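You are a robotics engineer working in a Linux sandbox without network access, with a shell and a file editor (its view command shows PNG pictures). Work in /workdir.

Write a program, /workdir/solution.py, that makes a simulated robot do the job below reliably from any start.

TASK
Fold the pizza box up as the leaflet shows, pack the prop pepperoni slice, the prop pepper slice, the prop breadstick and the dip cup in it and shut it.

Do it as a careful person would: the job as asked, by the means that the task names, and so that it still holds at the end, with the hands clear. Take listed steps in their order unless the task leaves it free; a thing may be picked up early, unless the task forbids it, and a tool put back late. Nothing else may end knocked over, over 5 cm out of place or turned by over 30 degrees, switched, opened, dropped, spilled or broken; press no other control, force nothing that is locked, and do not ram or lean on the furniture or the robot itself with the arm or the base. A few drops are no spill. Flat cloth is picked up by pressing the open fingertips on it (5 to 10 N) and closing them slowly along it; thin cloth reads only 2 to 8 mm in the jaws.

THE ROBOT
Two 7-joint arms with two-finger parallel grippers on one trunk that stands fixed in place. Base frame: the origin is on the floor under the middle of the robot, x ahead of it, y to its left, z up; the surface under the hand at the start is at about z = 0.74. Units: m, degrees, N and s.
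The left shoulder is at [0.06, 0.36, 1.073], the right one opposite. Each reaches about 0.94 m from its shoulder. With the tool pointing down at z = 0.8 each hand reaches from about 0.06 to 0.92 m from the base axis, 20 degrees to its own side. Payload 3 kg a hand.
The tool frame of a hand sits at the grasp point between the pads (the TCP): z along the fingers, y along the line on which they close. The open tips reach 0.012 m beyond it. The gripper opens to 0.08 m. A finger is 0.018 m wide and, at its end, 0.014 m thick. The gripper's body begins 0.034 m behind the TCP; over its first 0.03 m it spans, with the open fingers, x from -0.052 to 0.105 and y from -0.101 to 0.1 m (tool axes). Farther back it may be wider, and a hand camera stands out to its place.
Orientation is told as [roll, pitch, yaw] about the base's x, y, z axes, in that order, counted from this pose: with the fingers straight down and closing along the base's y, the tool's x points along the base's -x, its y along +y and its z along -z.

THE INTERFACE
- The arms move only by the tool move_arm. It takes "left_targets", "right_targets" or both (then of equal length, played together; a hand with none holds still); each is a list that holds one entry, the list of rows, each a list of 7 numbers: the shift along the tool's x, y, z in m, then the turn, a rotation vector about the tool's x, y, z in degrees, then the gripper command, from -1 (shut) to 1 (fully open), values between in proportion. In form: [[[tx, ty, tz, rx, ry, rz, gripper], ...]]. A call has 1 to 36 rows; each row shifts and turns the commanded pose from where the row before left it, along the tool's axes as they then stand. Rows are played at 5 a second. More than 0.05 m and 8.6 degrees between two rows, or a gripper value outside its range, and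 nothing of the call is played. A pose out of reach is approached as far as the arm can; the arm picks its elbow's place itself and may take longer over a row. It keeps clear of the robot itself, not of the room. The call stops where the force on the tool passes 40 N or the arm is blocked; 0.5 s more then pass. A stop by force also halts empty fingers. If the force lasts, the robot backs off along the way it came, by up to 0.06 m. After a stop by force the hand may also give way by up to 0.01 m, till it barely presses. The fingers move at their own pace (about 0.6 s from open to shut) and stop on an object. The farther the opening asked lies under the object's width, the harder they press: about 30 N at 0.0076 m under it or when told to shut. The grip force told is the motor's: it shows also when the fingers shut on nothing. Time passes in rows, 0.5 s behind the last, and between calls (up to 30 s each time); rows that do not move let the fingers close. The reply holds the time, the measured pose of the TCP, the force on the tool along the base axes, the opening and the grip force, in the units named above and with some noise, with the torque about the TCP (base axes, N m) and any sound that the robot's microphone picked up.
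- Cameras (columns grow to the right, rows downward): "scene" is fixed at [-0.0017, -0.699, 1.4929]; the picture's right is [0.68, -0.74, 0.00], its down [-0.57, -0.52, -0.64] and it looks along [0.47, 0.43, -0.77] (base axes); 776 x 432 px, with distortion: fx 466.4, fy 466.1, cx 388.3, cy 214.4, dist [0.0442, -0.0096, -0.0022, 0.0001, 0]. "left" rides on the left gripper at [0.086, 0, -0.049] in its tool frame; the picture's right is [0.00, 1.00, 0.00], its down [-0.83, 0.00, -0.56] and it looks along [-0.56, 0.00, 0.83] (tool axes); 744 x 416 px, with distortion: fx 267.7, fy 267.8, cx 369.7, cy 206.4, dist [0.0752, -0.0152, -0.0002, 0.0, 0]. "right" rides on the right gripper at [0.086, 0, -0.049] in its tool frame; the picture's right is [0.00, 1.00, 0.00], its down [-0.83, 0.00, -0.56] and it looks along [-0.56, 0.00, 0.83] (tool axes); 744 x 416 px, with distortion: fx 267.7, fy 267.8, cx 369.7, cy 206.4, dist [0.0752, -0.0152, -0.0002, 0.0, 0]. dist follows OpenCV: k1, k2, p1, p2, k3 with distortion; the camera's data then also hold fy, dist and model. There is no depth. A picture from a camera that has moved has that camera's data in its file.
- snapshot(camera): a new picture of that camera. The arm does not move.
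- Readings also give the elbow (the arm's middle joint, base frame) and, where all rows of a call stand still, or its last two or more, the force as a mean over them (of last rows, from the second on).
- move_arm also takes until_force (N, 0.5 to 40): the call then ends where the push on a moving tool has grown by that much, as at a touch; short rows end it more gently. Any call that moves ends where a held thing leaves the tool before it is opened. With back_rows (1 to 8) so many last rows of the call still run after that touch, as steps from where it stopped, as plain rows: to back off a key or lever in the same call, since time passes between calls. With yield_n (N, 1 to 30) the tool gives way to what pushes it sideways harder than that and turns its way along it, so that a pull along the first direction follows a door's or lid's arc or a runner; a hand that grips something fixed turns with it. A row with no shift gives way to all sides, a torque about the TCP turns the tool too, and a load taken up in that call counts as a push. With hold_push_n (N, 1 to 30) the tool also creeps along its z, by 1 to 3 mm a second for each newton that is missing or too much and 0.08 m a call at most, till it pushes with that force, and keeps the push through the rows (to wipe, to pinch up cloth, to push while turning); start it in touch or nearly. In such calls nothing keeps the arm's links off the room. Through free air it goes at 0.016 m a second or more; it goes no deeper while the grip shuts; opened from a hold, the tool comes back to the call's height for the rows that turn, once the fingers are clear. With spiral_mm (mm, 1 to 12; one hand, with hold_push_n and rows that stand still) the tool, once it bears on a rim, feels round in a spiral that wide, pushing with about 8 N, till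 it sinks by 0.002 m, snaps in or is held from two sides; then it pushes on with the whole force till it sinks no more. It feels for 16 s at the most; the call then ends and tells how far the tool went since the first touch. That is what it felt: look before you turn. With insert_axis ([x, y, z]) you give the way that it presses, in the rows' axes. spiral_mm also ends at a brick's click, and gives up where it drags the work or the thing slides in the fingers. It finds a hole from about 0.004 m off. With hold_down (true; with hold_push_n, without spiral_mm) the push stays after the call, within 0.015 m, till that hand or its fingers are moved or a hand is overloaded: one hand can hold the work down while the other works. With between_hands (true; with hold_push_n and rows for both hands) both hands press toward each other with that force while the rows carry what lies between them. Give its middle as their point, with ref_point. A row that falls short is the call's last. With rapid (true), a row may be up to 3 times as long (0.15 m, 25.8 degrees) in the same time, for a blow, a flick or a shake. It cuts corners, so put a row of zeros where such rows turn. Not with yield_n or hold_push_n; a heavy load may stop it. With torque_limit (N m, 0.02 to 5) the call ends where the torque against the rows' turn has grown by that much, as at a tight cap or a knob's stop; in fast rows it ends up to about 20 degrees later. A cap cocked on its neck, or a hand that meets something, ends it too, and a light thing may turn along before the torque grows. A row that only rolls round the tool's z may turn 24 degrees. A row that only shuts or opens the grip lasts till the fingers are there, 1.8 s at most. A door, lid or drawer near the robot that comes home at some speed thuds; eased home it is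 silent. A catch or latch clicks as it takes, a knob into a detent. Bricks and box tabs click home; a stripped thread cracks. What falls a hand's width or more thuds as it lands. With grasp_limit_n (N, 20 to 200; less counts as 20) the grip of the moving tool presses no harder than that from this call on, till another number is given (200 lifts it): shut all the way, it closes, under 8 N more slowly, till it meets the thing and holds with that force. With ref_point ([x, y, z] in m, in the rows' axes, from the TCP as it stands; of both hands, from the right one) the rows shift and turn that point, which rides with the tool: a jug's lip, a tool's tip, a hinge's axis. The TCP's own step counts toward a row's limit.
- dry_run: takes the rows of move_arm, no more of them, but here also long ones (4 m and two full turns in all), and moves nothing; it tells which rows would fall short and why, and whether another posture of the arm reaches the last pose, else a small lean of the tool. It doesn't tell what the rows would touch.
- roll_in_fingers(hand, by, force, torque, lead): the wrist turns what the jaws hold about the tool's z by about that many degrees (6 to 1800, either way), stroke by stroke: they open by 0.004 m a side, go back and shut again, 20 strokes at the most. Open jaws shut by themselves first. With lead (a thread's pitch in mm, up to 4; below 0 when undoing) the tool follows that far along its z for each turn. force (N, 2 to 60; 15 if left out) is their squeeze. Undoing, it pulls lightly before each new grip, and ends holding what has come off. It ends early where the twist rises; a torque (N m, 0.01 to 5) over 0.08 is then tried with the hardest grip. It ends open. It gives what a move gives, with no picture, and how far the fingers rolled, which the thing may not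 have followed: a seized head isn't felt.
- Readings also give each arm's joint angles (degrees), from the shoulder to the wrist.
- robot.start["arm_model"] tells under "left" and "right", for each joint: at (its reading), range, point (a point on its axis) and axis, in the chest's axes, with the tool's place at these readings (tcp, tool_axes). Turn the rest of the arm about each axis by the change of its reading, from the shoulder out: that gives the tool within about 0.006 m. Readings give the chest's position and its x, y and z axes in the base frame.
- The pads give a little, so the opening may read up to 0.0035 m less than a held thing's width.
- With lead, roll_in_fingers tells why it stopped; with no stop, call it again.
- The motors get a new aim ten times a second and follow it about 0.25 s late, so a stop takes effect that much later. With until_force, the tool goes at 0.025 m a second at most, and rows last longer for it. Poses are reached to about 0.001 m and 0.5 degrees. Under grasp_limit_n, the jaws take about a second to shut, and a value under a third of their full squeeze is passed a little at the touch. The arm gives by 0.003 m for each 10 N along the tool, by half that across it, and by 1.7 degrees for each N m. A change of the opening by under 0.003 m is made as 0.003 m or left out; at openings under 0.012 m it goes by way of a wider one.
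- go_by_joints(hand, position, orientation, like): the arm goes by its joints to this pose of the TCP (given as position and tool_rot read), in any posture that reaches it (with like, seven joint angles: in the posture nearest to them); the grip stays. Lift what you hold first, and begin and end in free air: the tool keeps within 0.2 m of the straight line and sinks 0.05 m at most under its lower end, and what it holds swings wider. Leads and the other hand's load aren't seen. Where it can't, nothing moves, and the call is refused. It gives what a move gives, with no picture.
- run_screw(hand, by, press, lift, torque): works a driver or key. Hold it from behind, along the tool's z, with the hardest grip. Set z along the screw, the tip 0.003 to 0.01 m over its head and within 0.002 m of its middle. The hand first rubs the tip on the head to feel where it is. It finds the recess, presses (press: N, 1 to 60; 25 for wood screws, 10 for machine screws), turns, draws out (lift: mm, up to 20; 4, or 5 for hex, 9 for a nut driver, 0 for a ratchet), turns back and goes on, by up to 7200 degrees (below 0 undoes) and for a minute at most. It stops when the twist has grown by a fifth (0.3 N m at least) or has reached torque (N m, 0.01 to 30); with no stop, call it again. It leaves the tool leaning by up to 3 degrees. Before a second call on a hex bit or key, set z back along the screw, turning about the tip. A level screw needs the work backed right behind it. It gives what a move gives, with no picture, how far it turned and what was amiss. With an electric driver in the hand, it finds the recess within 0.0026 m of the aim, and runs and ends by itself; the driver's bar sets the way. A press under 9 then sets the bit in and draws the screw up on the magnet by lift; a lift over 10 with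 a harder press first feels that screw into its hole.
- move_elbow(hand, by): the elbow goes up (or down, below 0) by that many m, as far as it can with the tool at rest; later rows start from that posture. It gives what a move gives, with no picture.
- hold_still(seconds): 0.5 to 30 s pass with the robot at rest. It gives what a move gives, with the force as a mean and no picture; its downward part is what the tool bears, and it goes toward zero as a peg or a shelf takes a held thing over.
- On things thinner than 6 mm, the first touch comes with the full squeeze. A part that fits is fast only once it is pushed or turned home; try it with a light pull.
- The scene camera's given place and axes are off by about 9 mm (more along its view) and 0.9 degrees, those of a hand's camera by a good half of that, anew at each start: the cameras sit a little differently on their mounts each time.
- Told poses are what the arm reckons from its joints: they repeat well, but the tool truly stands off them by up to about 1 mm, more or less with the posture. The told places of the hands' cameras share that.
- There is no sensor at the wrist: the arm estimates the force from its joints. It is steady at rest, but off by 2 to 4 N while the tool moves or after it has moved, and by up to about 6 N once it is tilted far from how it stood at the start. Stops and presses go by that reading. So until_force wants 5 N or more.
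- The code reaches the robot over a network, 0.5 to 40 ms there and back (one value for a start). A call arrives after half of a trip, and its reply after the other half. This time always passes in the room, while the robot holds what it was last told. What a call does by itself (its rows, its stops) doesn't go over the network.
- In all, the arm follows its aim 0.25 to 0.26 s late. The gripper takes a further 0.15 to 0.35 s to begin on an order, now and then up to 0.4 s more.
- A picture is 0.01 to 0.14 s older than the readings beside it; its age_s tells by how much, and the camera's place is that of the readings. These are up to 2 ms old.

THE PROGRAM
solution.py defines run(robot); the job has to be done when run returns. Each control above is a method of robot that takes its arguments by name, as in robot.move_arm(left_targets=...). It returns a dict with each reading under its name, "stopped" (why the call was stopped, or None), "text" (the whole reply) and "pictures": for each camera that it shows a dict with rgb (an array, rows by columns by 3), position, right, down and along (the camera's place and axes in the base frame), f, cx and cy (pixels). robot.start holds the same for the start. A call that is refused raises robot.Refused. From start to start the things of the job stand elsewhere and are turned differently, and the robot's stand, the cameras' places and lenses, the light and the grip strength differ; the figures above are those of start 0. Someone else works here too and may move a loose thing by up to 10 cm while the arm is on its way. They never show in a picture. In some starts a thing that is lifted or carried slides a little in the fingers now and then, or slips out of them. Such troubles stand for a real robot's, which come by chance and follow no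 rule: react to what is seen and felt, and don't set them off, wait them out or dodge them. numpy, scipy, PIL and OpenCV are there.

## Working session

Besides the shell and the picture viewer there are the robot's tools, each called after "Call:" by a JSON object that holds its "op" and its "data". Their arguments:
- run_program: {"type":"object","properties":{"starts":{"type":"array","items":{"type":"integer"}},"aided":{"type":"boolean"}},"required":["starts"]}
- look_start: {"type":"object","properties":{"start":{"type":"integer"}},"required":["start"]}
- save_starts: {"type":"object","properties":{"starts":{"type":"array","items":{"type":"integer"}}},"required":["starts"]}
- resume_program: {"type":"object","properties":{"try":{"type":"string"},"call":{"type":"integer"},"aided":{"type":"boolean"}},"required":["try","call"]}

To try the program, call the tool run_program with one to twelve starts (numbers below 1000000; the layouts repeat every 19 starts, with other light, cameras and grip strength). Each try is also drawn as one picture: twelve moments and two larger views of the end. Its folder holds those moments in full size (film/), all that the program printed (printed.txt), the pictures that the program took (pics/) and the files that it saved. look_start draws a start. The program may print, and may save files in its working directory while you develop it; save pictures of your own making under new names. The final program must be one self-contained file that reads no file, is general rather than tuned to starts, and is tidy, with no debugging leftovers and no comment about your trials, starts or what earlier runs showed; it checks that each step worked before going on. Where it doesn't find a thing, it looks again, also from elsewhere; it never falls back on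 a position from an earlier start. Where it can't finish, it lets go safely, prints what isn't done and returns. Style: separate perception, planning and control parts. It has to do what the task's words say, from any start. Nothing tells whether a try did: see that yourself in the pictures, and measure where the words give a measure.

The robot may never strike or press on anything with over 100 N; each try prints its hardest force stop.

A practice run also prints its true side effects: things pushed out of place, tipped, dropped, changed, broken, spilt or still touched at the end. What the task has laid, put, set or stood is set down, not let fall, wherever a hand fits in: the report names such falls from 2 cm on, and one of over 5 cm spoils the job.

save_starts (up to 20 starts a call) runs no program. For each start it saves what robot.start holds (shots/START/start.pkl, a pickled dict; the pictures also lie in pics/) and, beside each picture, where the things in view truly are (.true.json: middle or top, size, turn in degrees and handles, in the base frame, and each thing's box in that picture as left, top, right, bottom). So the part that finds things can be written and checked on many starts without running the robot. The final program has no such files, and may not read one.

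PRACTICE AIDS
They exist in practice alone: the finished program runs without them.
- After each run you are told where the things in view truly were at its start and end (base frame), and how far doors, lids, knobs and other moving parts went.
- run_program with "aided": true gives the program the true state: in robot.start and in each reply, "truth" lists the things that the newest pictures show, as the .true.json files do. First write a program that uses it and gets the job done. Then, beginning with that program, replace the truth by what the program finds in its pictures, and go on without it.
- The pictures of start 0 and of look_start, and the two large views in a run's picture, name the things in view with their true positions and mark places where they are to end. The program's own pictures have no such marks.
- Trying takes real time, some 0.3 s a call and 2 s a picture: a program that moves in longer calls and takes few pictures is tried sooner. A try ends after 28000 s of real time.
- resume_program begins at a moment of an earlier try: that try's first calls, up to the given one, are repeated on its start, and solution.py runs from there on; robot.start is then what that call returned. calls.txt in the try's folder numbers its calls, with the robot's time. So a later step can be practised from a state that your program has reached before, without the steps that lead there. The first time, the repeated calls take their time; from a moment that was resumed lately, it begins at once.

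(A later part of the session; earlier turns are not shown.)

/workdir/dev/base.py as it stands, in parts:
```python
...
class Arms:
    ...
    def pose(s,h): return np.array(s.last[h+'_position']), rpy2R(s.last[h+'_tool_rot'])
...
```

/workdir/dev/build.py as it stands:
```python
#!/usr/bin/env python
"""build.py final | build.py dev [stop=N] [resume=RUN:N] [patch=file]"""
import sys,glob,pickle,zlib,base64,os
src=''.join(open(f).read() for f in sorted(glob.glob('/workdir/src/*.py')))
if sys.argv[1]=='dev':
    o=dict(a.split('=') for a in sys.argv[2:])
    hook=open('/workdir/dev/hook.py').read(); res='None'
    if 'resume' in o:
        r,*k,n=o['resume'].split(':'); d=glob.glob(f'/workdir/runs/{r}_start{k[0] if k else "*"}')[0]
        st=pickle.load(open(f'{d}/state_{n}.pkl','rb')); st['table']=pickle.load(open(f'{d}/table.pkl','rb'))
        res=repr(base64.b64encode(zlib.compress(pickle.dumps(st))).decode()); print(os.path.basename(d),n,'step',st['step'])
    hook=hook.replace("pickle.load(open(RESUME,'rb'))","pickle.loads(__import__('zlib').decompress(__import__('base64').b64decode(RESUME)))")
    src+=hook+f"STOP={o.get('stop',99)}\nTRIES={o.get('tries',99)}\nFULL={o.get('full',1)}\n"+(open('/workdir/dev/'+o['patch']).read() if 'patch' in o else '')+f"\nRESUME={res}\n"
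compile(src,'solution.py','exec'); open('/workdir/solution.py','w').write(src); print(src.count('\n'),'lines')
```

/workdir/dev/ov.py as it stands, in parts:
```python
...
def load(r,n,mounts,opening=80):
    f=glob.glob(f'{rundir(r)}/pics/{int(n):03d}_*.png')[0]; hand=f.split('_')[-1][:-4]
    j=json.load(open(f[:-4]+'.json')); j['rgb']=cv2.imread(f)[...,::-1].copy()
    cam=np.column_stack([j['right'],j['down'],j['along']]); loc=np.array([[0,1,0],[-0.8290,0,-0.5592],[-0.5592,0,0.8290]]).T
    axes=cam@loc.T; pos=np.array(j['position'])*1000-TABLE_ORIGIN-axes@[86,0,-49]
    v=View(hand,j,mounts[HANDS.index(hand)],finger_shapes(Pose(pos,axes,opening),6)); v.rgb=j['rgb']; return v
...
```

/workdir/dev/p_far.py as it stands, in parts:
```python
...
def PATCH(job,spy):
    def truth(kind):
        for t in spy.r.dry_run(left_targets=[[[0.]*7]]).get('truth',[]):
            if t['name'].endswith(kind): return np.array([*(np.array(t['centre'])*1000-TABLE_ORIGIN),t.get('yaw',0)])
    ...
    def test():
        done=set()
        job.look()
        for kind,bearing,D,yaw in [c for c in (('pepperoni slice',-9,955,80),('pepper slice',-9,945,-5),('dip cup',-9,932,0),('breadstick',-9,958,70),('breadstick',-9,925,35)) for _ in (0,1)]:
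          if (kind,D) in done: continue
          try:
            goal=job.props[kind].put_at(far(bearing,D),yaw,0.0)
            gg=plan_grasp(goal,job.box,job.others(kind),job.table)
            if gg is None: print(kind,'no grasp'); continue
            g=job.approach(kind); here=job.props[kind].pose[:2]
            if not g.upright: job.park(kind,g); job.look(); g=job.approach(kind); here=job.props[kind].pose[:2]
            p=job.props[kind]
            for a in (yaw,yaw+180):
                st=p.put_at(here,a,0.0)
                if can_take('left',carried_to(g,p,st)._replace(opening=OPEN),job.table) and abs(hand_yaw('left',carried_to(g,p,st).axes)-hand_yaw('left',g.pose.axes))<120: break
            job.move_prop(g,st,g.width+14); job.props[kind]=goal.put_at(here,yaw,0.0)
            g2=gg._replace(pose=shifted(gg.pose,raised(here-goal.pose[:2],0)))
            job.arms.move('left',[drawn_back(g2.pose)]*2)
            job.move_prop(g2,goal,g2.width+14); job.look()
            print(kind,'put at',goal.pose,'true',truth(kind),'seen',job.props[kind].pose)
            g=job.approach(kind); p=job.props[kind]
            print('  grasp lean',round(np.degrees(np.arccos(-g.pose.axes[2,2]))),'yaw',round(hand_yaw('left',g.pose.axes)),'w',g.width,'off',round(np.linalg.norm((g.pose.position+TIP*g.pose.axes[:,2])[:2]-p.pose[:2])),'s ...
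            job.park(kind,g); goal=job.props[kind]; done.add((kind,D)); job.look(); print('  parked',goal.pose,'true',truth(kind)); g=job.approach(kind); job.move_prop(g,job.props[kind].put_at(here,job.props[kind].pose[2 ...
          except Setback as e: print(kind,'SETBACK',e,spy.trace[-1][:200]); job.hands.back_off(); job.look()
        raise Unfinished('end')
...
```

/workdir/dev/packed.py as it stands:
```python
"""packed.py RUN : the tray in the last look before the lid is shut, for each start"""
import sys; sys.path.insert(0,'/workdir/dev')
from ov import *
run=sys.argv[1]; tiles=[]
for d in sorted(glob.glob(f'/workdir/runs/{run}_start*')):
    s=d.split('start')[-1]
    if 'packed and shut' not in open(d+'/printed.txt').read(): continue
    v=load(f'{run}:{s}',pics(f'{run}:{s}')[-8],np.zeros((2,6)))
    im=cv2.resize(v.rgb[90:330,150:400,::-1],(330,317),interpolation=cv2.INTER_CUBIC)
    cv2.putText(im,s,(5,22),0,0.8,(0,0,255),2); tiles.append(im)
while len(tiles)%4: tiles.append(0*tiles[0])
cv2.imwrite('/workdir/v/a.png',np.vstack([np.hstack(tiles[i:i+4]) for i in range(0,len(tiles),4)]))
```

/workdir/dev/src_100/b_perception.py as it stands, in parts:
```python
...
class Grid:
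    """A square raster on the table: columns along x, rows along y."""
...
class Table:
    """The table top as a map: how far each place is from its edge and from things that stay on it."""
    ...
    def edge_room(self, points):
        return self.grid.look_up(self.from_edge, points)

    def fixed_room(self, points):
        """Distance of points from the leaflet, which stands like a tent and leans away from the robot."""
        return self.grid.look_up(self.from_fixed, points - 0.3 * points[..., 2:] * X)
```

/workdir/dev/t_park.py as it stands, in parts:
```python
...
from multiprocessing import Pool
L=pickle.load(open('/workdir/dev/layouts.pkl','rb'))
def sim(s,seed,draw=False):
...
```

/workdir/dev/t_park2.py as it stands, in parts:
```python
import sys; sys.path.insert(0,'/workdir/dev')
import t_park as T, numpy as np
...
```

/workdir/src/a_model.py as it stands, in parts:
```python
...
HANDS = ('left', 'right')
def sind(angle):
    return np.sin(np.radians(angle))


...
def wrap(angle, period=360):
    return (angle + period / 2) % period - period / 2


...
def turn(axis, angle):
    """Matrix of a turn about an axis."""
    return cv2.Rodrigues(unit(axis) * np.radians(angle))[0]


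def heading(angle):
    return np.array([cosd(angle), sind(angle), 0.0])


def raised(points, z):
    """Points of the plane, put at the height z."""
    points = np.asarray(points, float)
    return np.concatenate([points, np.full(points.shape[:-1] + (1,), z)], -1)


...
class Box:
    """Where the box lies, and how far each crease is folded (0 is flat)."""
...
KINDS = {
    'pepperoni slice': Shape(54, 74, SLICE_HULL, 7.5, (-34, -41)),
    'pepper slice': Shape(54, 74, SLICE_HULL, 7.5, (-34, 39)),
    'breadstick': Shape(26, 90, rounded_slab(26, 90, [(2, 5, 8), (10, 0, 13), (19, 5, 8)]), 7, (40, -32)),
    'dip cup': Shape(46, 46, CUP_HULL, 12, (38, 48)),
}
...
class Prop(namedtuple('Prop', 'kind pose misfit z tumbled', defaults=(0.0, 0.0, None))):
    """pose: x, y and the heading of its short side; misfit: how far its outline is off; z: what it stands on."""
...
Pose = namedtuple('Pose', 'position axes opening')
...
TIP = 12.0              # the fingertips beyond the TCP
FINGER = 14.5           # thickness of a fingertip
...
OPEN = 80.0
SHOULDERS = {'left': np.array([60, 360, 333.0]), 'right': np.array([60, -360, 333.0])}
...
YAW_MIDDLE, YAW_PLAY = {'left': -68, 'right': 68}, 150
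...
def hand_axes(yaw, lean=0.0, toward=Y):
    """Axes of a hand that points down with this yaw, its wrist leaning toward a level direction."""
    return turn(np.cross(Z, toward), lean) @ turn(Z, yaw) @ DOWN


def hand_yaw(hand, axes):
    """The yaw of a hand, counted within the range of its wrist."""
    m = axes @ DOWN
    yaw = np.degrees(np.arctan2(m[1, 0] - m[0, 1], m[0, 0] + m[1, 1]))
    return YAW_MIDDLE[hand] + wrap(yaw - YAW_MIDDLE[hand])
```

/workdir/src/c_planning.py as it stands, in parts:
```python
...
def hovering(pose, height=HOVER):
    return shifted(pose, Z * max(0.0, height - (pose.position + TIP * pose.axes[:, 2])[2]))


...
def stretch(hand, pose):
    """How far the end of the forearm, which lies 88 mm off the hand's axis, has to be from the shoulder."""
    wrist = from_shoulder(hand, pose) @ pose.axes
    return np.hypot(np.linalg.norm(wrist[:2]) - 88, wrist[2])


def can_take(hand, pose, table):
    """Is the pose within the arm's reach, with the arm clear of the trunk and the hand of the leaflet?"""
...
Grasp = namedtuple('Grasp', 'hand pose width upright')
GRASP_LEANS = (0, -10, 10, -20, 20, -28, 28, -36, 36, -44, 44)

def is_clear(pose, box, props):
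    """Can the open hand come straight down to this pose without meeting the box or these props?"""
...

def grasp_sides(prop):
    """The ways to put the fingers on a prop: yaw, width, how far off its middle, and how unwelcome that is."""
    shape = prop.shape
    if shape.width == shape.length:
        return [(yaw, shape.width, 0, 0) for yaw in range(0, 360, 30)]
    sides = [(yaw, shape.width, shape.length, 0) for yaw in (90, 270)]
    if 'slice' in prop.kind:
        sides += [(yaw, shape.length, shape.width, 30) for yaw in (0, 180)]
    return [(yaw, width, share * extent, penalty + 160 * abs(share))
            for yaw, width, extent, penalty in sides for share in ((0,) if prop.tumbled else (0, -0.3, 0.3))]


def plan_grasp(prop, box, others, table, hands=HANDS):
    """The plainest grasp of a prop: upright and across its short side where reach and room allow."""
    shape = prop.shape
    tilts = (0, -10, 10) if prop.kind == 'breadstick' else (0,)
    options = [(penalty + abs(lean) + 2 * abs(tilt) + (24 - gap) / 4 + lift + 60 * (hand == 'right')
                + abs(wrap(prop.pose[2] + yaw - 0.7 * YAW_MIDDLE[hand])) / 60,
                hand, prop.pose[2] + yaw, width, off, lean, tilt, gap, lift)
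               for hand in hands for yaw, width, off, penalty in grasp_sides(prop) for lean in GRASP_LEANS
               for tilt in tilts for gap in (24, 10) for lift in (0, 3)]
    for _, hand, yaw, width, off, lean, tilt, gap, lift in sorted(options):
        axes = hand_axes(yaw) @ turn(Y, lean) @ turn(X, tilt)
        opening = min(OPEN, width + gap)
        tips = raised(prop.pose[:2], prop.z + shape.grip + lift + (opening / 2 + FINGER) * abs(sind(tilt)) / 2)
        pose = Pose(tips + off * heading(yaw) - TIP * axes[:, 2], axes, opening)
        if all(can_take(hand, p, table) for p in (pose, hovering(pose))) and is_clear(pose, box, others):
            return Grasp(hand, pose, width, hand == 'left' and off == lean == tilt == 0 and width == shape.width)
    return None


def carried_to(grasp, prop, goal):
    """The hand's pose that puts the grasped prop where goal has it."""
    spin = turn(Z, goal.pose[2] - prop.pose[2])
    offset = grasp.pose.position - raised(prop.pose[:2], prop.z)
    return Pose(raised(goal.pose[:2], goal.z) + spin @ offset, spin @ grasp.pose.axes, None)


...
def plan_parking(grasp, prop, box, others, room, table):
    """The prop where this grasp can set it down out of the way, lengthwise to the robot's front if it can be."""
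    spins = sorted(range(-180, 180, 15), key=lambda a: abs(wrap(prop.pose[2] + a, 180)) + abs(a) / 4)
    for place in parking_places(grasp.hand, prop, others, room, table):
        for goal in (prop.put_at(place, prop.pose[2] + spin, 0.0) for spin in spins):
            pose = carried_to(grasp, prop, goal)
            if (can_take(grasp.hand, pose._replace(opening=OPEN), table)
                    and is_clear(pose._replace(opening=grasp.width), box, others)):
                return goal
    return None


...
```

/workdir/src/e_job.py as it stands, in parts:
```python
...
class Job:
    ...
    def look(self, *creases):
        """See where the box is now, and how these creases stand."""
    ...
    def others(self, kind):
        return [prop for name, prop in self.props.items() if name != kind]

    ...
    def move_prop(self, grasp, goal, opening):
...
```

```bash
cd /workdir && python - <<'E'
import sys; sys.path.insert(0,'/workdir/dev'); from ed import *
sub(C,"out of the way, lengthwise to the robot's front if it can be.","out of the way, with its long side along y if it can be.")
E
cat > dev/t_any.py <<'E'
import sys; sys.path.insert(0,'/workdir/dev')
from ov import *
from multiprocessing import Pool
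L=pickle.load(open('/workdir/dev/layouts.pkl','rb'))
def tab(s):
    t=Table.__new__(Table); t.__dict__.update(L[s]['table']); t.grid=Grid((550,-100),800,4.0); return t
rows=[]
for s,d in L.items():
    t=tab(s); b=Box(*d['box'])
    for k,p in d['props'].items():
        p=Prop(*p); rows.append((int(t.fixed_room(p.hull*[1,1,0]).min()),int(t.edge_room(p.hull).min()),int(np.linalg.norm(p.pose[:2])),int(np.linalg.norm(raised(p.pose[:2],18)-SHOULDERS['left'])),s,k))
print('leaflet',sorted(r[0] for r in rows)[:10],'edge',sorted(r[1] for r in rows)[:10],'r',sorted(r[2] for r in rows)[-10:],'D',sorted(r[3] for r in rows)[-10:])
def one(s):
    t=tab(s); rng=np.random.default_rng(s); out=[]
    while len(out)<160:
        k=list(KINDS)[len(out)%4]; q=Prop(k,np.array([rng.uniform(300,900),rng.uniform(-100,420),rng.uniform(0,180)]))
        if np.linalg.norm(q.pose[:2])>920 or t.edge_room(q.hull).min()<20 or t.fixed_room(q.hull*[1,1,0]).min()<50: continue
        g=plan_grasp(q,Box(200,-600,0),[],t)
        out.append((s,k,np.int32(q.pose),g and g.hand,int(t.fixed_room(q.hull*[1,1,0]).min()),int(np.linalg.norm(raised(q.pose[:2],18)-SHOULDERS['left']))))
    return out
with Pool(2) as p: R=sum(p.map(one,sorted(L)),[])
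print(len(R),'right',sum(r[3]=='right' for r in R))
for r in R:
    if r[3] is None: print(r[:3],r[4:])
E
python dev/t_any.py
```

```text
leaflet [36, 53, 56, 61, 64, 84, 87, 88, 88, 96] edge [24, 56, 56, 64, 68, 72, 84, 92, 96, 100] r [812, 828, 830, 841, 851, 868, 880, 889, 901, 922] D [816, 841, 870, 870, 871, 877, 880, 880, 893, 928]
3040 right 5
(105, 'pepper slice', array([899,  43,  22], dtype=int32)) (80, 950)
(105, 'breadstick', array([852, 100, 161], dtype=int32)) (132, 891)
(106, 'breadstick', array([853,  31, 174], dtype=int32)) (82, 914)
(106, 'dip cup', array([885,   8, 177], dtype=int32)) (64, 950)
(107, 'dip cup', array([886,  45,  56], dtype=int32)) (56, 938)
(108, 'breadstick', array([859, 139, 162], dtype=int32)) (164, 887)
(108, 'pepperoni slice', array([875,  18, 162], dtype=int32)) (50, 938)
(109, 'dip cup', array([880, -20,  62], dtype=int32)) (84, 957)
(110, 'pepper slice', array([889,  55,  22], dtype=int32)) (60, 937)
(113, 'breadstick', array([899,  89, 153], dtype=int32)) (100, 936)
(114, 'breadstick', array([877,  10,  93], dtype=int32)) (56, 942)
(116, 'breadstick', array([842, -95, 178], dtype=int32)) (61, 958)
```

```bash
cd /workdir && python - <<'E'
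import sys; sys.path.insert(0,'/workdir/dev'); from ed import *
a=open(C).read(); i=a.index('def grasp_sides'); j=a.index('def carried_to')
a=a[:i]+'''def grasp_sides(prop):
    """The ways to put the fingers on a prop. The breadstick, if taken askew, turns as they close."""
    def along(yaws, width, extent, penalty):
        return [Side(yaw, width, width, share * extent, penalty + 160 * abs(share))
                for yaw in yaws for share in (0, -0.3, 0.3)]

    shape = prop.shape
    if 'slice' in prop.kind:
        return along((90, 270), shape.width, shape.length, 0) + along((0, 180), shape.length, shape.width, 30)
    if prop.kind == 'breadstick':
        return (along((90, 270), shape.width, shape.length, 0)
                + [Side(yaw, shape.width, 48, 0, 70) for yaw in (50, 130, 230, 310)])
    return [Side(yaw, shape.width, shape.width, 0, 0)
            for yaw in range(90, 450, 30 if shape.width == shape.length else 180)]


def plan_grasp(prop, box, others, table, hands=HANDS):
    """The plainest grasp of a prop: upright and across its short side where reach and room allow."""
    shape = prop.shape
    tilts = (0, -10, 10) if prop.kind == 'breadstick' else (0,)
    options = [(side.penalty + abs(lean) + 2 * abs(tilt) + (24 - gap) / 4 + lift + 60 * (hand == 'right')
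                + abs(wrap(prop.pose[2] + side.yaw - 0.7 * YAW_MIDDLE[hand])) / 60, hand, side, lean, tilt, gap, lift)
               for hand in hands for side in grasp_sides(prop) for lean in GRASP_LEANS
               for tilt in tilts for gap in (24, 10) for lift in (0, 3)]
    for _, hand, side, lean, tilt, gap, lift in sorted(options):
        yaw, opening = prop.pose[2] + side.yaw, min(OPEN, side.span + gap)
        axes = hand_axes(yaw) @ turn(Y, lean) @ turn(X, tilt)
        tips = raised(prop.pose[:2], prop.z + shape.grip + lift + (opening / 2 + FINGER) * abs(sind(tilt)) / 2)
        pose = Pose(tips + side.offset * heading(yaw) - TIP * axes[:, 2], axes, opening)
        if all(can_take(hand, p, table) for p in (pose, hovering(pose))) and is_clear(pose, box, others):
            return Grasp(hand, pose, side.width, hand == 'left' and side.penalty == lean == tilt == 0)
    return None


'''+a[j:]
a=a.replace("""GRASP_LEANS =""","""# span: the room that the prop takes between the open fingers; offset: how far off its middle they take it
Side = namedtuple('Side', 'yaw width span offset penalty')
GRASP_LEANS =""")
open(C,'w').write(a)
s=open('dev/p_far.py').read()
s=s.replace("(('pepperoni slice',-9,955,80),('pepper slice',-9,945,-5),('dip cup',-9,932,0),('breadstick',-9,958,70),('breadstick',-9,925,35))","(('breadstick',-9,900,-9),('breadstick',-9,915,-9),('breadstick',-9,925,5))")
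s=s.replace("            job.move_prop(g2,goal,g2.width+14); job.look()","            job.move_prop(g2,goal,g2.width+14); job.look(); print('set',truth(kind))")
s=s.replace("            gg=plan_grasp(goal,job.box,job.others(kind),job.table)\n","""            gg=plan_grasp(goal,job.box,job.others(kind),job.table)
            if gg is not None:
                sk=wrap(hand_yaw('left',gg.pose.axes)-90-yaw,180); print('skew',round(sk))
                tw=turn(Z,-sk); c=raised(goal.pose[:2],0); print(stretch('left',gg.pose))
""")
open('dev/p_far2.py','w').write(s)
E
python dev/t_any.py | tail -14; python dev/t_far.py; python dev/t_fetch.py | grep -v "^1.. |TTTT $"; python dev/lint.py; cat src/*.py | awk 'length>120'
```

```text
leaflet [36, 53, 56, 61, 64, 84, 87, 88, 88, 96] edge [24, 56, 56, 64, 68, 72, 84, 92, 96, 100] r [812, 828, 830, 841, 851, 868, 880, 889, 901, 922] D [816, 841, 870, 870, 871, 877, 880, 880, 893, 928]
3040 right 6
(105, 'pepper slice', array([899,  43,  22], dtype=int32)) (80, 950)
(106, 'dip cup', array([885,   8, 177], dtype=int32)) (64, 950)
(107, 'dip cup', array([886,  45,  56], dtype=int32)) (56, 938)
(108, 'pepperoni slice', array([875,  18, 162], dtype=int32)) (50, 938)
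(109, 'dip cup', array([880, -20,  62], dtype=int32)) (84, 957)
(110, 'pepper slice', array([889,  55,  22], dtype=int32)) (60, 937)
(114, 'breadstick', array([877,  10,  93], dtype=int32)) (56, 942)
3040 none 20 beyond 975 7 beyond 960 15 beyond 940 35
(101, 'pepper slice') [965, 967, 969, 981, 984, 986, 993, 998, 1008, 1020]
(104, 'pepperoni slice') [919, 923, 932]
(108, 'dip cup') [908]
(113, 'breadstick') [836]
(113, 'pepperoni slice') [968, 972]
(116, 'pepperoni slice') [960, 961, 961]
101 pepper sl:l[802 224] |TTTT ['|TNTT']
103 pepper sl:l[810 312] breadstic:l[750  56] |TTTT 
104 pepperoni:l[766  96] |TTTT 
112 pepper sl:l[766  96] |TTTT 
113 pepperoni:l[806 244] breadstic:l[670 264] |TTTT 
116 pepperoni:l[806 256] |TTTT 
unused def run
undefined set()
```

```bash
cd /workdir && python dev/build.py final && python dev/lint.py; wc -l solution.py; python -c "import ast;ast.parse(open('solution.py').read())"; diff solution.py dev/final_103.py | wc -l; ls runs 2>/dev/null | tail -3; ls
```

```text
2047 lines
unused def run
undefined set()
2047 solution.py
190
103_start141
103_start142
103_start143
dev
pics
runs
shots
solution.py
src
start0
v
```

Call:
{"op": "run_program", "data": {"starts": [151,132]}}

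```text
start 151: the program ran to its end; ended at 938 s after 492 calls; force stops 0; side effects: none; picture: runs/104_start151/film.png
truly, at the start (base frame, m): pizza box middle [0.524, -0.145, 0.741], turned -170.0 degrees; prop pepperoni slice middle [0.861, 0.182, 0.751], turned 161.0 degrees; pizza box inside top [0.524, -0.146, 0.743], turned -170.0 degrees; prop pepper slice middle [0.728, 0.153, 0.751], turned 60.0 degrees; prop breadstick middle [0.772, -0.083, 0.751], turned -6.0 degrees; dip cup middle [0.736, 0.028, 0.753], turned -133.0 degrees; pizza box back wall middle [0.545, -0.265, 0.741], turned to -0.0 degrees (shut 90.0, open 0.0); pizza box lid middle [0.565, -0.38, 0.741], turned to 0.0 degrees (shut 90.0, open 0.0); pizza box left back ear middle [0.66, -0.245, 0.741], turned to 0.0 degrees (shut 90.0, open 0.0); pizza box left lid wing middle [0.671, -0.365, 0.741], turned to 0.0 degrees (shut 90.0, open 0.0); pizza box right back ear middle [0.43, -0.285, 0.741], turned to 0.0 degrees (shut 90.0, open 0.0); pizza box right lid wing middle [0.46, -0.402, 0.741], turned to 0.0 degrees (shut 90.0, open 0.0); pizza box lid flap middle [0.584, -0.491, 0.741], turned to 0.0 degrees (shut 90.0, open 0.0); pizza box left side middle [0.639, -0.125, 0.741], turned to 0.0 degrees (shut 90.0, open 0.0); pizza box right side middle [0.409, -0.165, 0.741], turned to 0.0 degrees (shut 90.0, open 0.0); pizza box inner wall middle [0.493, 0.032, 0.741], turned to 0.0 degrees (shut 90.0, open 0.0)
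truly, at the end (base frame, m): pizza box middle [0.492, 0.096, 0.741], turned -179.0 degrees; pizza box wall top middle [0.49, 0.189, 0.793], turned to 85.8 degrees (shut 90.0, open 0.0); pizza box right front ear middle [0.428, 0.188, 0.767], turned to 89.6 degrees (shut 90.0, open 0.0); pizza box front wall middle [0.49, 0.192, 0.767], turned to 89.5 degrees (shut 90.0, open 0.0); pizza box inner wall middle [0.49, 0.185, 0.768], turned to 93.4 degrees (shut 90.0, open 0.0); pizza box lid flap middle [0.49, 0.181, 0.765], turned to 85.7 degrees (shut 90.0, open 0.0); pizza box lid middle [0.493, 0.089, 0.789], turned to 94.1 degrees (shut 90.0, open 0.0); pizza box right side middle [0.401, 0.094, 0.767], turned to 89.6 degrees (shut 90.0, open 0.0); pizza box right lid wing middle [0.407, 0.09, 0.769], turned to 95.2 degrees (shut 90.0, open 0.0); pizza box left lid wing middle [0.578, 0.094, 0.769], turned to 93.3 degrees (shut 90.0, open 0.0); pizza box left side middle [0.584, 0.098, 0.767], turned to 89.6 degrees (shut 90.0, open 0.0); pizza box right back ear middle [0.431, 0.001, 0.767], turned to 89.8 degrees (shut 90.0, open 0.0); pizza box back wall middle [0.495, -0.002, 0.767], turned to 87.9 degrees (shut 90.0, open 0.0)
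truly, parts that move: pizza box back wall turns from 90 (shut) to 0 (open) degrees: -0 at the start, -0.8 to 90.5 on the way, 87.9 at the end; pizza box lid turns from 90 (shut) to 0 (open) degrees: 0 at the start, -1.6 to 94.1 on the way, 94.1 at the end; pizza box left back ear turns from 90 (shut) to 0 (open) degrees: 0 at the start, -27.9 to 151.3 on the way, 89.4 at the end; pizza box left lid wing turns from 90 (shut) to 0 (open) degrees: 0 at the start, 0 to 156.7 on the way, 93.3 at the end; pizza box right back ear turns from 90 (shut) to 0 (open) degrees: 0 at the start, -19.2 to 149.4 on the way, 89.8 at the end; pizza box right lid wing turns from 90 (shut) to 0 (open) degrees: 0 at the start, 0 to 160.1 on the way, 95.2 at the end; pizza box lid flap turns from 90 (shut) to 0 (open) degrees: 0 at the start, 0 to 133.9 on the way, 85.7 at the end; pizza box left side turns from 90 (shut) to 0 (open) degrees: 0 at the start, 0 to 146.3 on the way, 89.6 at the end
pack the pepperoni slice: the prop is not where it was seen
The box is folded, packed and shut.

start 132: the program ran to its end; ended at 895 s after 460 calls; force stops 0; side effects: none; picture: runs/104_start132/film.png
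truly, at the start (base frame, m): pizza box middle [0.524, -0.144, 0.741], turned -170.0 degrees; prop pepperoni slice middle [0.861, 0.182, 0.751], turned 161.0 degrees; pizza box inside top [0.524, -0.146, 0.743], turned -170.0 degrees; prop pepper slice middle [0.727, 0.154, 0.751], turned 60.0 degrees; prop breadstick middle [0.772, -0.083, 0.751], turned -6.0 degrees; dip cup middle [0.736, 0.028, 0.753], turned -133.0 degrees; pizza box back wall middle [0.545, -0.265, 0.741], turned to -0.0 degrees (shut 90.0, open 0.0); pizza box left back ear middle [0.66, -0.244, 0.741], turned to 0.0 degrees (shut 90.0, open 0.0); pizza box lid middle [0.565, -0.38, 0.741], turned to 0.0 degrees (shut 90.0, open 0.0); pizza box left lid wing middle [0.671, -0.365, 0.741], turned to 0.0 degrees (shut 90.0, open 0.0); pizza box right back ear middle [0.43, -0.285, 0.741], turned to 0.0 degrees (shut 90.0, open 0.0); pizza box inner wall middle [0.493, 0.032, 0.741], turned to 0.0 degrees (shut 90.0, open 0.0); pizza box left side middle [0.639, -0.124, 0.741], turned to 0.0 degrees (shut 90.0, open 0.0); pizza box right lid wing middle [0.46, -0.402, 0.741], turned to 0.0 degrees (shut 90.0, open 0.0); pizza box left front ear middle [0.618, -0.004, 0.741], turned to -0.0 degrees (shut 90.0, open 0.0); pizza box wall top middle [0.498, 0.004, 0.741], turned to -0.0 degrees (shut 90.0, open 0.0)
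truly, at the end (base frame, m): pizza box wall top middle [0.493, 0.184, 0.793], turned to 83.1 degrees (shut 90.0, open 0.0); pizza box right front ear middle [0.43, 0.183, 0.767], turned to 89.6 degrees (shut 90.0, open 0.0); pizza box front wall middle [0.493, 0.188, 0.767], turned to 89.5 degrees (shut 90.0, open 0.0); pizza box inner wall middle [0.493, 0.181, 0.768], turned to 96.1 degrees (shut 90.0, open 0.0); pizza box lid flap middle [0.493, 0.177, 0.765], turned to 88.1 degrees (shut 90.0, open 0.0); pizza box lid middle [0.494, 0.086, 0.789], turned to 92.2 degrees (shut 90.0, open 0.0); pizza box right lid wing middle [0.408, 0.087, 0.769], turned to 93.8 degrees (shut 90.0, open 0.0); pizza box right side middle [0.402, 0.09, 0.767], turned to 89.6 degrees (shut 90.0, open 0.0); pizza box left side middle [0.586, 0.092, 0.767], turned to 89.5 degrees (shut 90.0, open 0.0); pizza box right back ear middle [0.432, -0.003, 0.767], turned to 89.6 degrees (shut 90.0, open 0.0); pizza box back wall middle [0.495, -0.006, 0.767], turned to 89.9 degrees (shut 90.0, open 0.0)
truly, parts that move: pizza box back wall turns from 90 (shut) to 0 (open) degrees: -0 at the start, -0.9 to 90.5 on the way, 89.9 at the end; pizza box left back ear turns from 90 (shut) to 0 (open) degrees: 0 at the start, -27.9 to 147.4 on the way, 89.6 at the end; pizza box lid turns from 90 (shut) to 0 (open) degrees: 0 at the start, -1.6 to 92.2 on the way, 92.2 at the end; pizza box left lid wing turns from 90 (shut) to 0 (open) degrees: 0 at the start, 0 to 157.2 on the way, 93.6 at the end; pizza box right back ear turns from 90 (shut) to 0 (open) degrees: 0 at the start, -17.8 to 150.1 on the way, 89.6 at the end; pizza box inner wall turns from 90 (shut) to 0 (open) degrees: 0 at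 the start, 0 to 109.2 on the way, 96.1 at the end; pizza box left side turns from 90 (shut) to 0 (open) degrees: 0 at the start, 0 to 146.7 on the way, 89.5 at the end; pizza box right lid wing turns from 90 (shut) to 0 (open) degrees: 0 at the start, 0 to 157.4 on the way, 93.8 at the end
The box is folded, packed and shut.
```

```bash
cd /workdir && cp solution.py dev/final_104.py && python dev/packed.py 104
```

```text
(no output)
```

View /workdir/runs/104_start151/film.png

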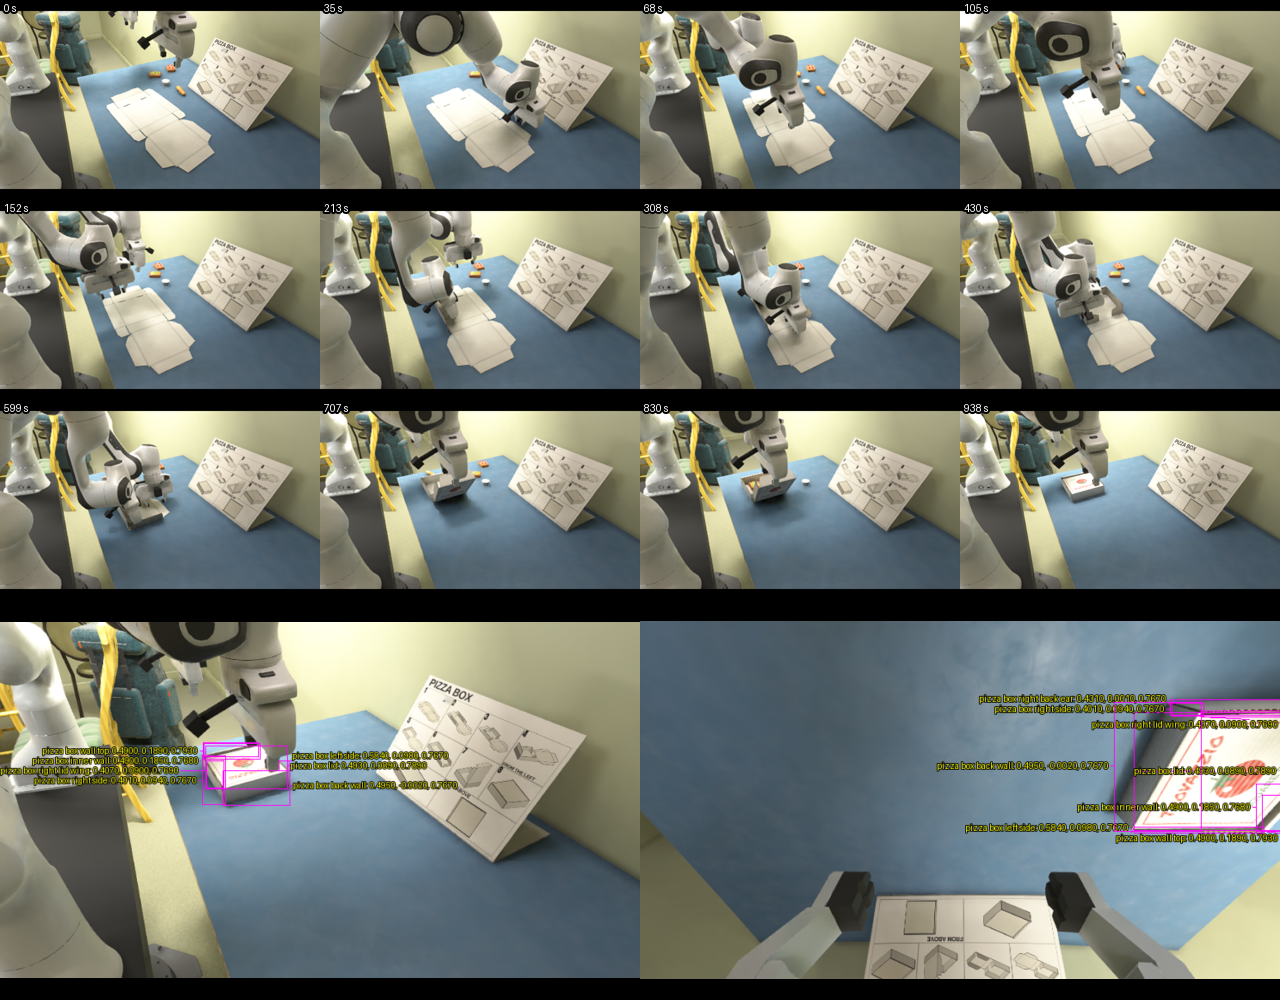

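View /workdir/v/a.png

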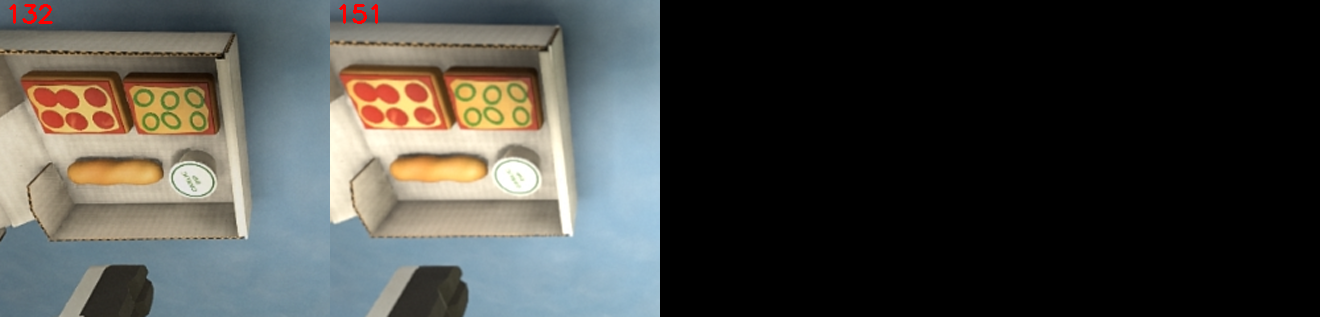

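Call:
{"op": "run_program", "data": {"starts": [170,158,160,161,147,150,154,152,153,156,157,155]}}

```text
start 170: the program ran to its end; ended at 900 s after 467 calls; force stops 0; side effects: none; picture: runs/105_start170/film.png
truly, at the start (base frame, m): pizza box middle [0.524, -0.145, 0.741], turned -170.0 degrees; prop pepperoni slice middle [0.861, 0.182, 0.751], turned 161.0 degrees; pizza box inside top [0.524, -0.146, 0.743], turned -170.0 degrees; prop pepper slice middle [0.728, 0.153, 0.751], turned 60.0 degrees; prop breadstick middle [0.772, -0.083, 0.751], turned -6.0 degrees; dip cup middle [0.736, 0.028, 0.753], turned -133.0 degrees; pizza box left back ear middle [0.66, -0.245, 0.741], turned to 0.0 degrees (shut 90.0, open 0.0); pizza box back wall middle [0.545, -0.265, 0.741], turned to -0.0 degrees (shut 90.0, open 0.0); pizza box left lid wing middle [0.671, -0.365, 0.741], turned to 0.0 degrees (shut 90.0, open 0.0); pizza box lid middle [0.565, -0.38, 0.741], turned to 0.0 degrees (shut 90.0, open 0.0); pizza box left side middle [0.639, -0.125, 0.741], turned to 0.0 degrees (shut 90.0, open 0.0); pizza box inner wall middle [0.493, 0.032, 0.741], turned to 0.0 degrees (shut 90.0, open 0.0); pizza box wall top middle [0.498, 0.004, 0.741], turned to -0.0 degrees (shut 90.0, open 0.0); leaflet middle [0.942, -0.263, 0.873], turned -88.0 degrees; pizza box left front ear middle [0.618, -0.004, 0.741], turned to -0.0 degrees (shut 90.0, open 0.0); pizza box right back ear middle [0.43, -0.285, 0.741], turned to 0.0 degrees (shut 90.0, open 0.0)
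truly, at the end (base frame, m): pizza box middle [0.492, 0.093, 0.741], turned -178.0 degrees; pizza box wall top middle [0.489, 0.186, 0.793], turned to 85.0 degrees (shut 90.0, open 0.0); pizza box right front ear middle [0.427, 0.184, 0.767], turned to 89.6 degrees (shut 90.0, open 0.0); pizza box front wall middle [0.489, 0.189, 0.767], turned to 89.5 degrees (shut 90.0, open 0.0); pizza box inner wall middle [0.49, 0.182, 0.768], turned to 94.1 degrees (shut 90.0, open 0.0); pizza box lid flap middle [0.49, 0.178, 0.765], turned to 86.5 degrees (shut 90.0, open 0.0); pizza box lid middle [0.493, 0.086, 0.789], turned to 93.4 degrees (shut 90.0, open 0.0); pizza box right side middle [0.401, 0.09, 0.767], turned to 89.6 degrees (shut 90.0, open 0.0); pizza box right lid wing middle [0.407, 0.086, 0.769], turned to 94.9 degrees (shut 90.0, open 0.0); pizza box left lid wing middle [0.578, 0.092, 0.769], turned to 93.8 degrees (shut 90.0, open 0.0); pizza box left side middle [0.584, 0.095, 0.767], turned to 89.5 degrees (shut 90.0, open 0.0); pizza box right back ear middle [0.432, -0.003, 0.767], turned to 89.5 degrees (shut 90.0, open 0.0); pizza box back wall middle [0.495, -0.005, 0.767], turned to 88.6 degrees (shut 90.0, open 0.0)
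truly, parts that move: pizza box left back ear turns from 90 (shut) to 0 (open) degrees: 0 at the start, -27.9 to 148.2 on the way, 89.5 at the end; pizza box back wall turns from 90 (shut) to 0 (open) degrees: -0 at the start, -0.8 to 90.5 on the way, 88.6 at the end; pizza box left lid wing turns from 90 (shut) to 0 (open) degrees: 0 at the start, 0 to 157.5 on the way, 93.8 at the end; pizza box lid turns from 90 (shut) to 0 (open) degrees: 0 at the start, -1.6 to 93.4 on the way, 93.4 at the end; pizza box left side turns from 90 (shut) to 0 (open) degrees: 0 at the start, 0 to 146.6 on the way, 89.5 at the end; pizza box inner wall turns from 90 (shut) to 0 (open) degrees: 0 at the start, 0 to 107.6 on the way, 94.1 at the end; pizza box wall top turns from 90 (shut) to 0 (open) degrees: -0 at the start, -0 to 98 on the way, 85 at the end; pizza box left front ear turns from 90 (shut) to 0 (open) degrees: -0 at the start, -27.9 to 150.6 on the way, 89.6 at the end
The box is folded, packed and shut.

start 158: the program ran to its end; ended at 970 s after 503 calls; force stops 0; side effects: none; picture: runs/105_start158/film.png
truly, at the start (base frame, m): pizza box middle [0.645, -0.218, 0.741], turned 179.0 degrees; prop pepperoni slice middle [0.489, 0.01, 0.751], turned -38.0 degrees; pizza box inside top [0.645, -0.22, 0.743], turned 179.0 degrees; prop pepper slice middle [0.884, 0.08, 0.751], turned -9.0 degrees; prop breadstick middle [0.602, 0.091, 0.751], turned 55.0 degrees; dip cup middle [0.72, 0.073, 0.753], turned -36.0 degrees; pizza box right side middle [0.528, -0.216, 0.741], turned to 0.0 degrees (shut 90.0, open 0.0); pizza box right back ear middle [0.526, -0.338, 0.741], turned to 0.0 degrees (shut 90.0, open 0.0); pizza box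 right front ear middle [0.53, -0.094, 0.741], turned to -0.0 degrees (shut 90.0, open 0.0); pizza box back wall middle [0.643, -0.34, 0.741], turned to -0.0 degrees (shut 90.0, open 0.0); pizza box front wall middle [0.647, -0.096, 0.741], turned to -0.0 degrees (shut 90.0, open 0.0); pizza box right lid wing middle [0.534, -0.459, 0.741], turned to 0.0 degrees (shut 90.0, open 0.0); pizza box wall top middle [0.648, -0.067, 0.741], turned to -0.0 degrees (shut 90.0, open 0.0); pizza box inner wall middle [0.648, -0.039, 0.741], turned to 0.0 degrees (shut 90.0, open 0.0); pizza box lid middle [0.641, -0.457, 0.741], turned to 0.0 degrees (shut 90.0, open 0.0); pizza box left side middle [0.762, -0.22, 0.741], turned to 0.0 degrees (shut 90.0, open 0.0)
truly, at the end (base frame, m): pizza box middle [0.488, 0.095, 0.741], turned -178.0 degrees; pizza box wall top middle [0.485, 0.188, 0.793], turned to 83.1 degrees (shut 90.0, open 0.0); pizza box right front ear middle [0.423, 0.186, 0.767], turned to 89.6 degrees (shut 90.0, open 0.0); pizza box front wall middle [0.485, 0.192, 0.767], turned to 89.5 degrees (shut 90.0, open 0.0); pizza box inner wall middle [0.485, 0.184, 0.768], turned to 96.0 degrees (shut 90.0, open 0.0); pizza box lid flap middle [0.485, 0.18, 0.765], turned to 85.8 degrees (shut 90.0, open 0.0); pizza box lid middle [0.488, 0.088, 0.789], turned to 94.1 degrees (shut 90.0, open 0.0); pizza box right side middle [0.396, 0.092, 0.767], turned to 89.8 degrees (shut 90.0, open 0.0); pizza box right lid wing middle [0.403, 0.088, 0.769], turned to 95.2 degrees (shut 90.0, open 0.0); pizza box left side middle [0.579, 0.097, 0.767], turned to 89.6 degrees (shut 90.0, open 0.0); pizza box right back ear middle [0.427, 0.0, 0.767], turned to 89.5 degrees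 (shut 90.0, open 0.0); pizza box back wall middle [0.49, -0.003, 0.767], turned to 87.9 degrees (shut 90.0, open 0.0)
truly, parts that move: pizza box right side turns from 90 (shut) to 0 (open) degrees: 0 at the start, 0 to 143.4 on the way, 89.8 at the end; pizza box right back ear turns from 90 (shut) to 0 (open) degrees: 0 at the start, -20.1 to 149.4 on the way, 89.5 at the end; pizza box right front ear turns from 90 (shut) to 0 (open) degrees: -0 at the start, -20.1 to 149.5 on the way, 89.6 at the end; pizza box back wall turns from 90 (shut) to 0 (open) degrees: -0 at the start, -0.8 to 90.5 on the way, 87.9 at the end; pizza box front wall turns from 90 (shut) to 0 (open) degrees: -0 at the start, -0 to 91.2 on the way, 89.5 at the end; pizza box right lid wing turns from 90 (shut) to 0 (open) degrees: 0 at the start, 0 to 159.9 on the way, 95.2 at the end; pizza box wall top turns from 90 (shut) to 0 (open) degrees: -0 at the start, -0 to 98.2 on the way, 83.1 at the end; pizza box inner wall turns from 90 (shut) to 0 (open) degrees: 0 at the start, 0 to 109.6 on the way, 96 at the end
The box is folded, packed and shut.

start 160: the program ran to its end; ended at 987 s after 517 calls; force stops 0; side effects: none; picture: runs/105_start160/film.png
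truly, at the start (base frame, m): pizza box middle [0.645, -0.125, 0.741], turned -146.0 degrees; prop pepperoni slice middle [0.64, 0.156, 0.751], turned -128.0 degrees; pizza box inside top [0.646, -0.127, 0.743], turned -146.0 degrees; prop pepper slice middle [0.849, 0.175, 0.751], turned -16.0 degrees; prop breadstick middle [0.827, 0.062, 0.751], turned -27.0 degrees; dip cup middle [0.76, 0.222, 0.753], turned -15.0 degrees; pizza box inner wall middle [0.546, 0.024, 0.741], turned to 0.0 degrees (shut 90.0, open 0.0); pizza box right side middle [0.548, -0.19, 0.741], turned to 0.0 degrees (shut 90.0, open 0.0); pizza box right front ear middle [0.48, -0.088, 0.741], turned to -0.0 degrees (shut 90.0, open 0.0); pizza box wall top middle [0.561, 0.001, 0.741], turned to 0.0 degrees (shut 90.0, open 0.0); pizza box front wall middle [0.577, -0.023, 0.741], turned to -0.0 degrees (shut 90.0, open 0.0); pizza box left front ear middle [0.675, 0.042, 0.741], turned to -0.0 degrees (shut 90.0, open 0.0); pizza box right back ear middle [0.616, -0.291, 0.741], turned to 0.0 degrees (shut 90.0, open 0.0); pizza box back wall middle [0.713, -0.227, 0.741], turned to -0.0 degrees (shut 90.0, open 0.0); pizza box left side middle [0.743, -0.06, 0.741], turned to 0.0 degrees (shut 90.0, open 0.0); pizza box left back ear middle [0.81, -0.161, 0.741], turned to 0.0 degrees (shut 90.0, open 0.0)
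truly, at the end (base frame, m): pizza box wall top middle [0.486, 0.188, 0.793], turned to 83.3 degrees (shut 90.0, open 0.0); pizza box right front ear middle [0.424, 0.186, 0.767], turned to 89.6 degrees (shut 90.0, open 0.0); pizza box front wall middle [0.486, 0.191, 0.767], turned to 89.5 degrees (shut 90.0, open 0.0); pizza box inner wall middle [0.486, 0.184, 0.768], turned to 95.8 degrees (shut 90.0, open 0.0); pizza box lid flap middle [0.487, 0.18, 0.765], turned to 88.1 degrees (shut 90.0, open 0.0); pizza box lid middle [0.489, 0.089, 0.789], turned to 92.1 degrees (shut 90.0, open 0.0); pizza box right lid wing middle [0.404, 0.089, 0.769], turned to 94.9 degrees (shut 90.0, open 0.0); pizza box right side middle [0.397, 0.091, 0.767], turned to 89.5 degrees (shut 90.0, open 0.0); pizza box left side middle [0.581, 0.097, 0.767], turned to 89.5 degrees (shut 90.0, open 0.0); pizza box right back ear middle [0.429, -0.001, 0.767], turned to 89.6 degrees (shut 90.0, open 0.0); pizza box back wall middle [0.492, -0.002, 0.767], turned to 89.9 degrees (shut 90.0, open 0.0)
truly, parts that move: pizza box inner wall turns from 90 (shut) to 0 (open) degrees: 0 at the start, 0 to 107.8 on the way, 95.8 at the end; pizza box right side turns from 90 (shut) to 0 (open) degrees: 0 at the start, 0 to 142.8 on the way, 89.5 at the end; pizza box right front ear turns from 90 (shut) to 0 (open) degrees: -0 at the start, -18.4 to 148.2 on the way, 89.6 at the end; pizza box wall top turns from 90 (shut) to 0 (open) degrees: 0 at the start, 0 to 98.2 on the way, 83.3 at the end; pizza box front wall turns from 90 (shut) to 0 (open) degrees: -0 at the start, -0 to 91.2 on the way, 89.5 at the end; pizza box left front ear turns from 90 (shut) to 0 (open) degrees: -0 at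 the start, -25.4 to 147.5 on the way, 89.6 at the end; pizza box right back ear turns from 90 (shut) to 0 (open) degrees: 0 at the start, -18.4 to 149.6 on the way, 89.6 at the end; pizza box back wall turns from 90 (shut) to 0 (open) degrees: -0 at the start, -0.7 to 90.5 on the way, 89.9 at the end
The box is folded, packed and shut.

start 161: the program ran to its end; ended at 961 s after 501 calls; force stops 0; side effects: none; picture: runs/105_start161/film.png
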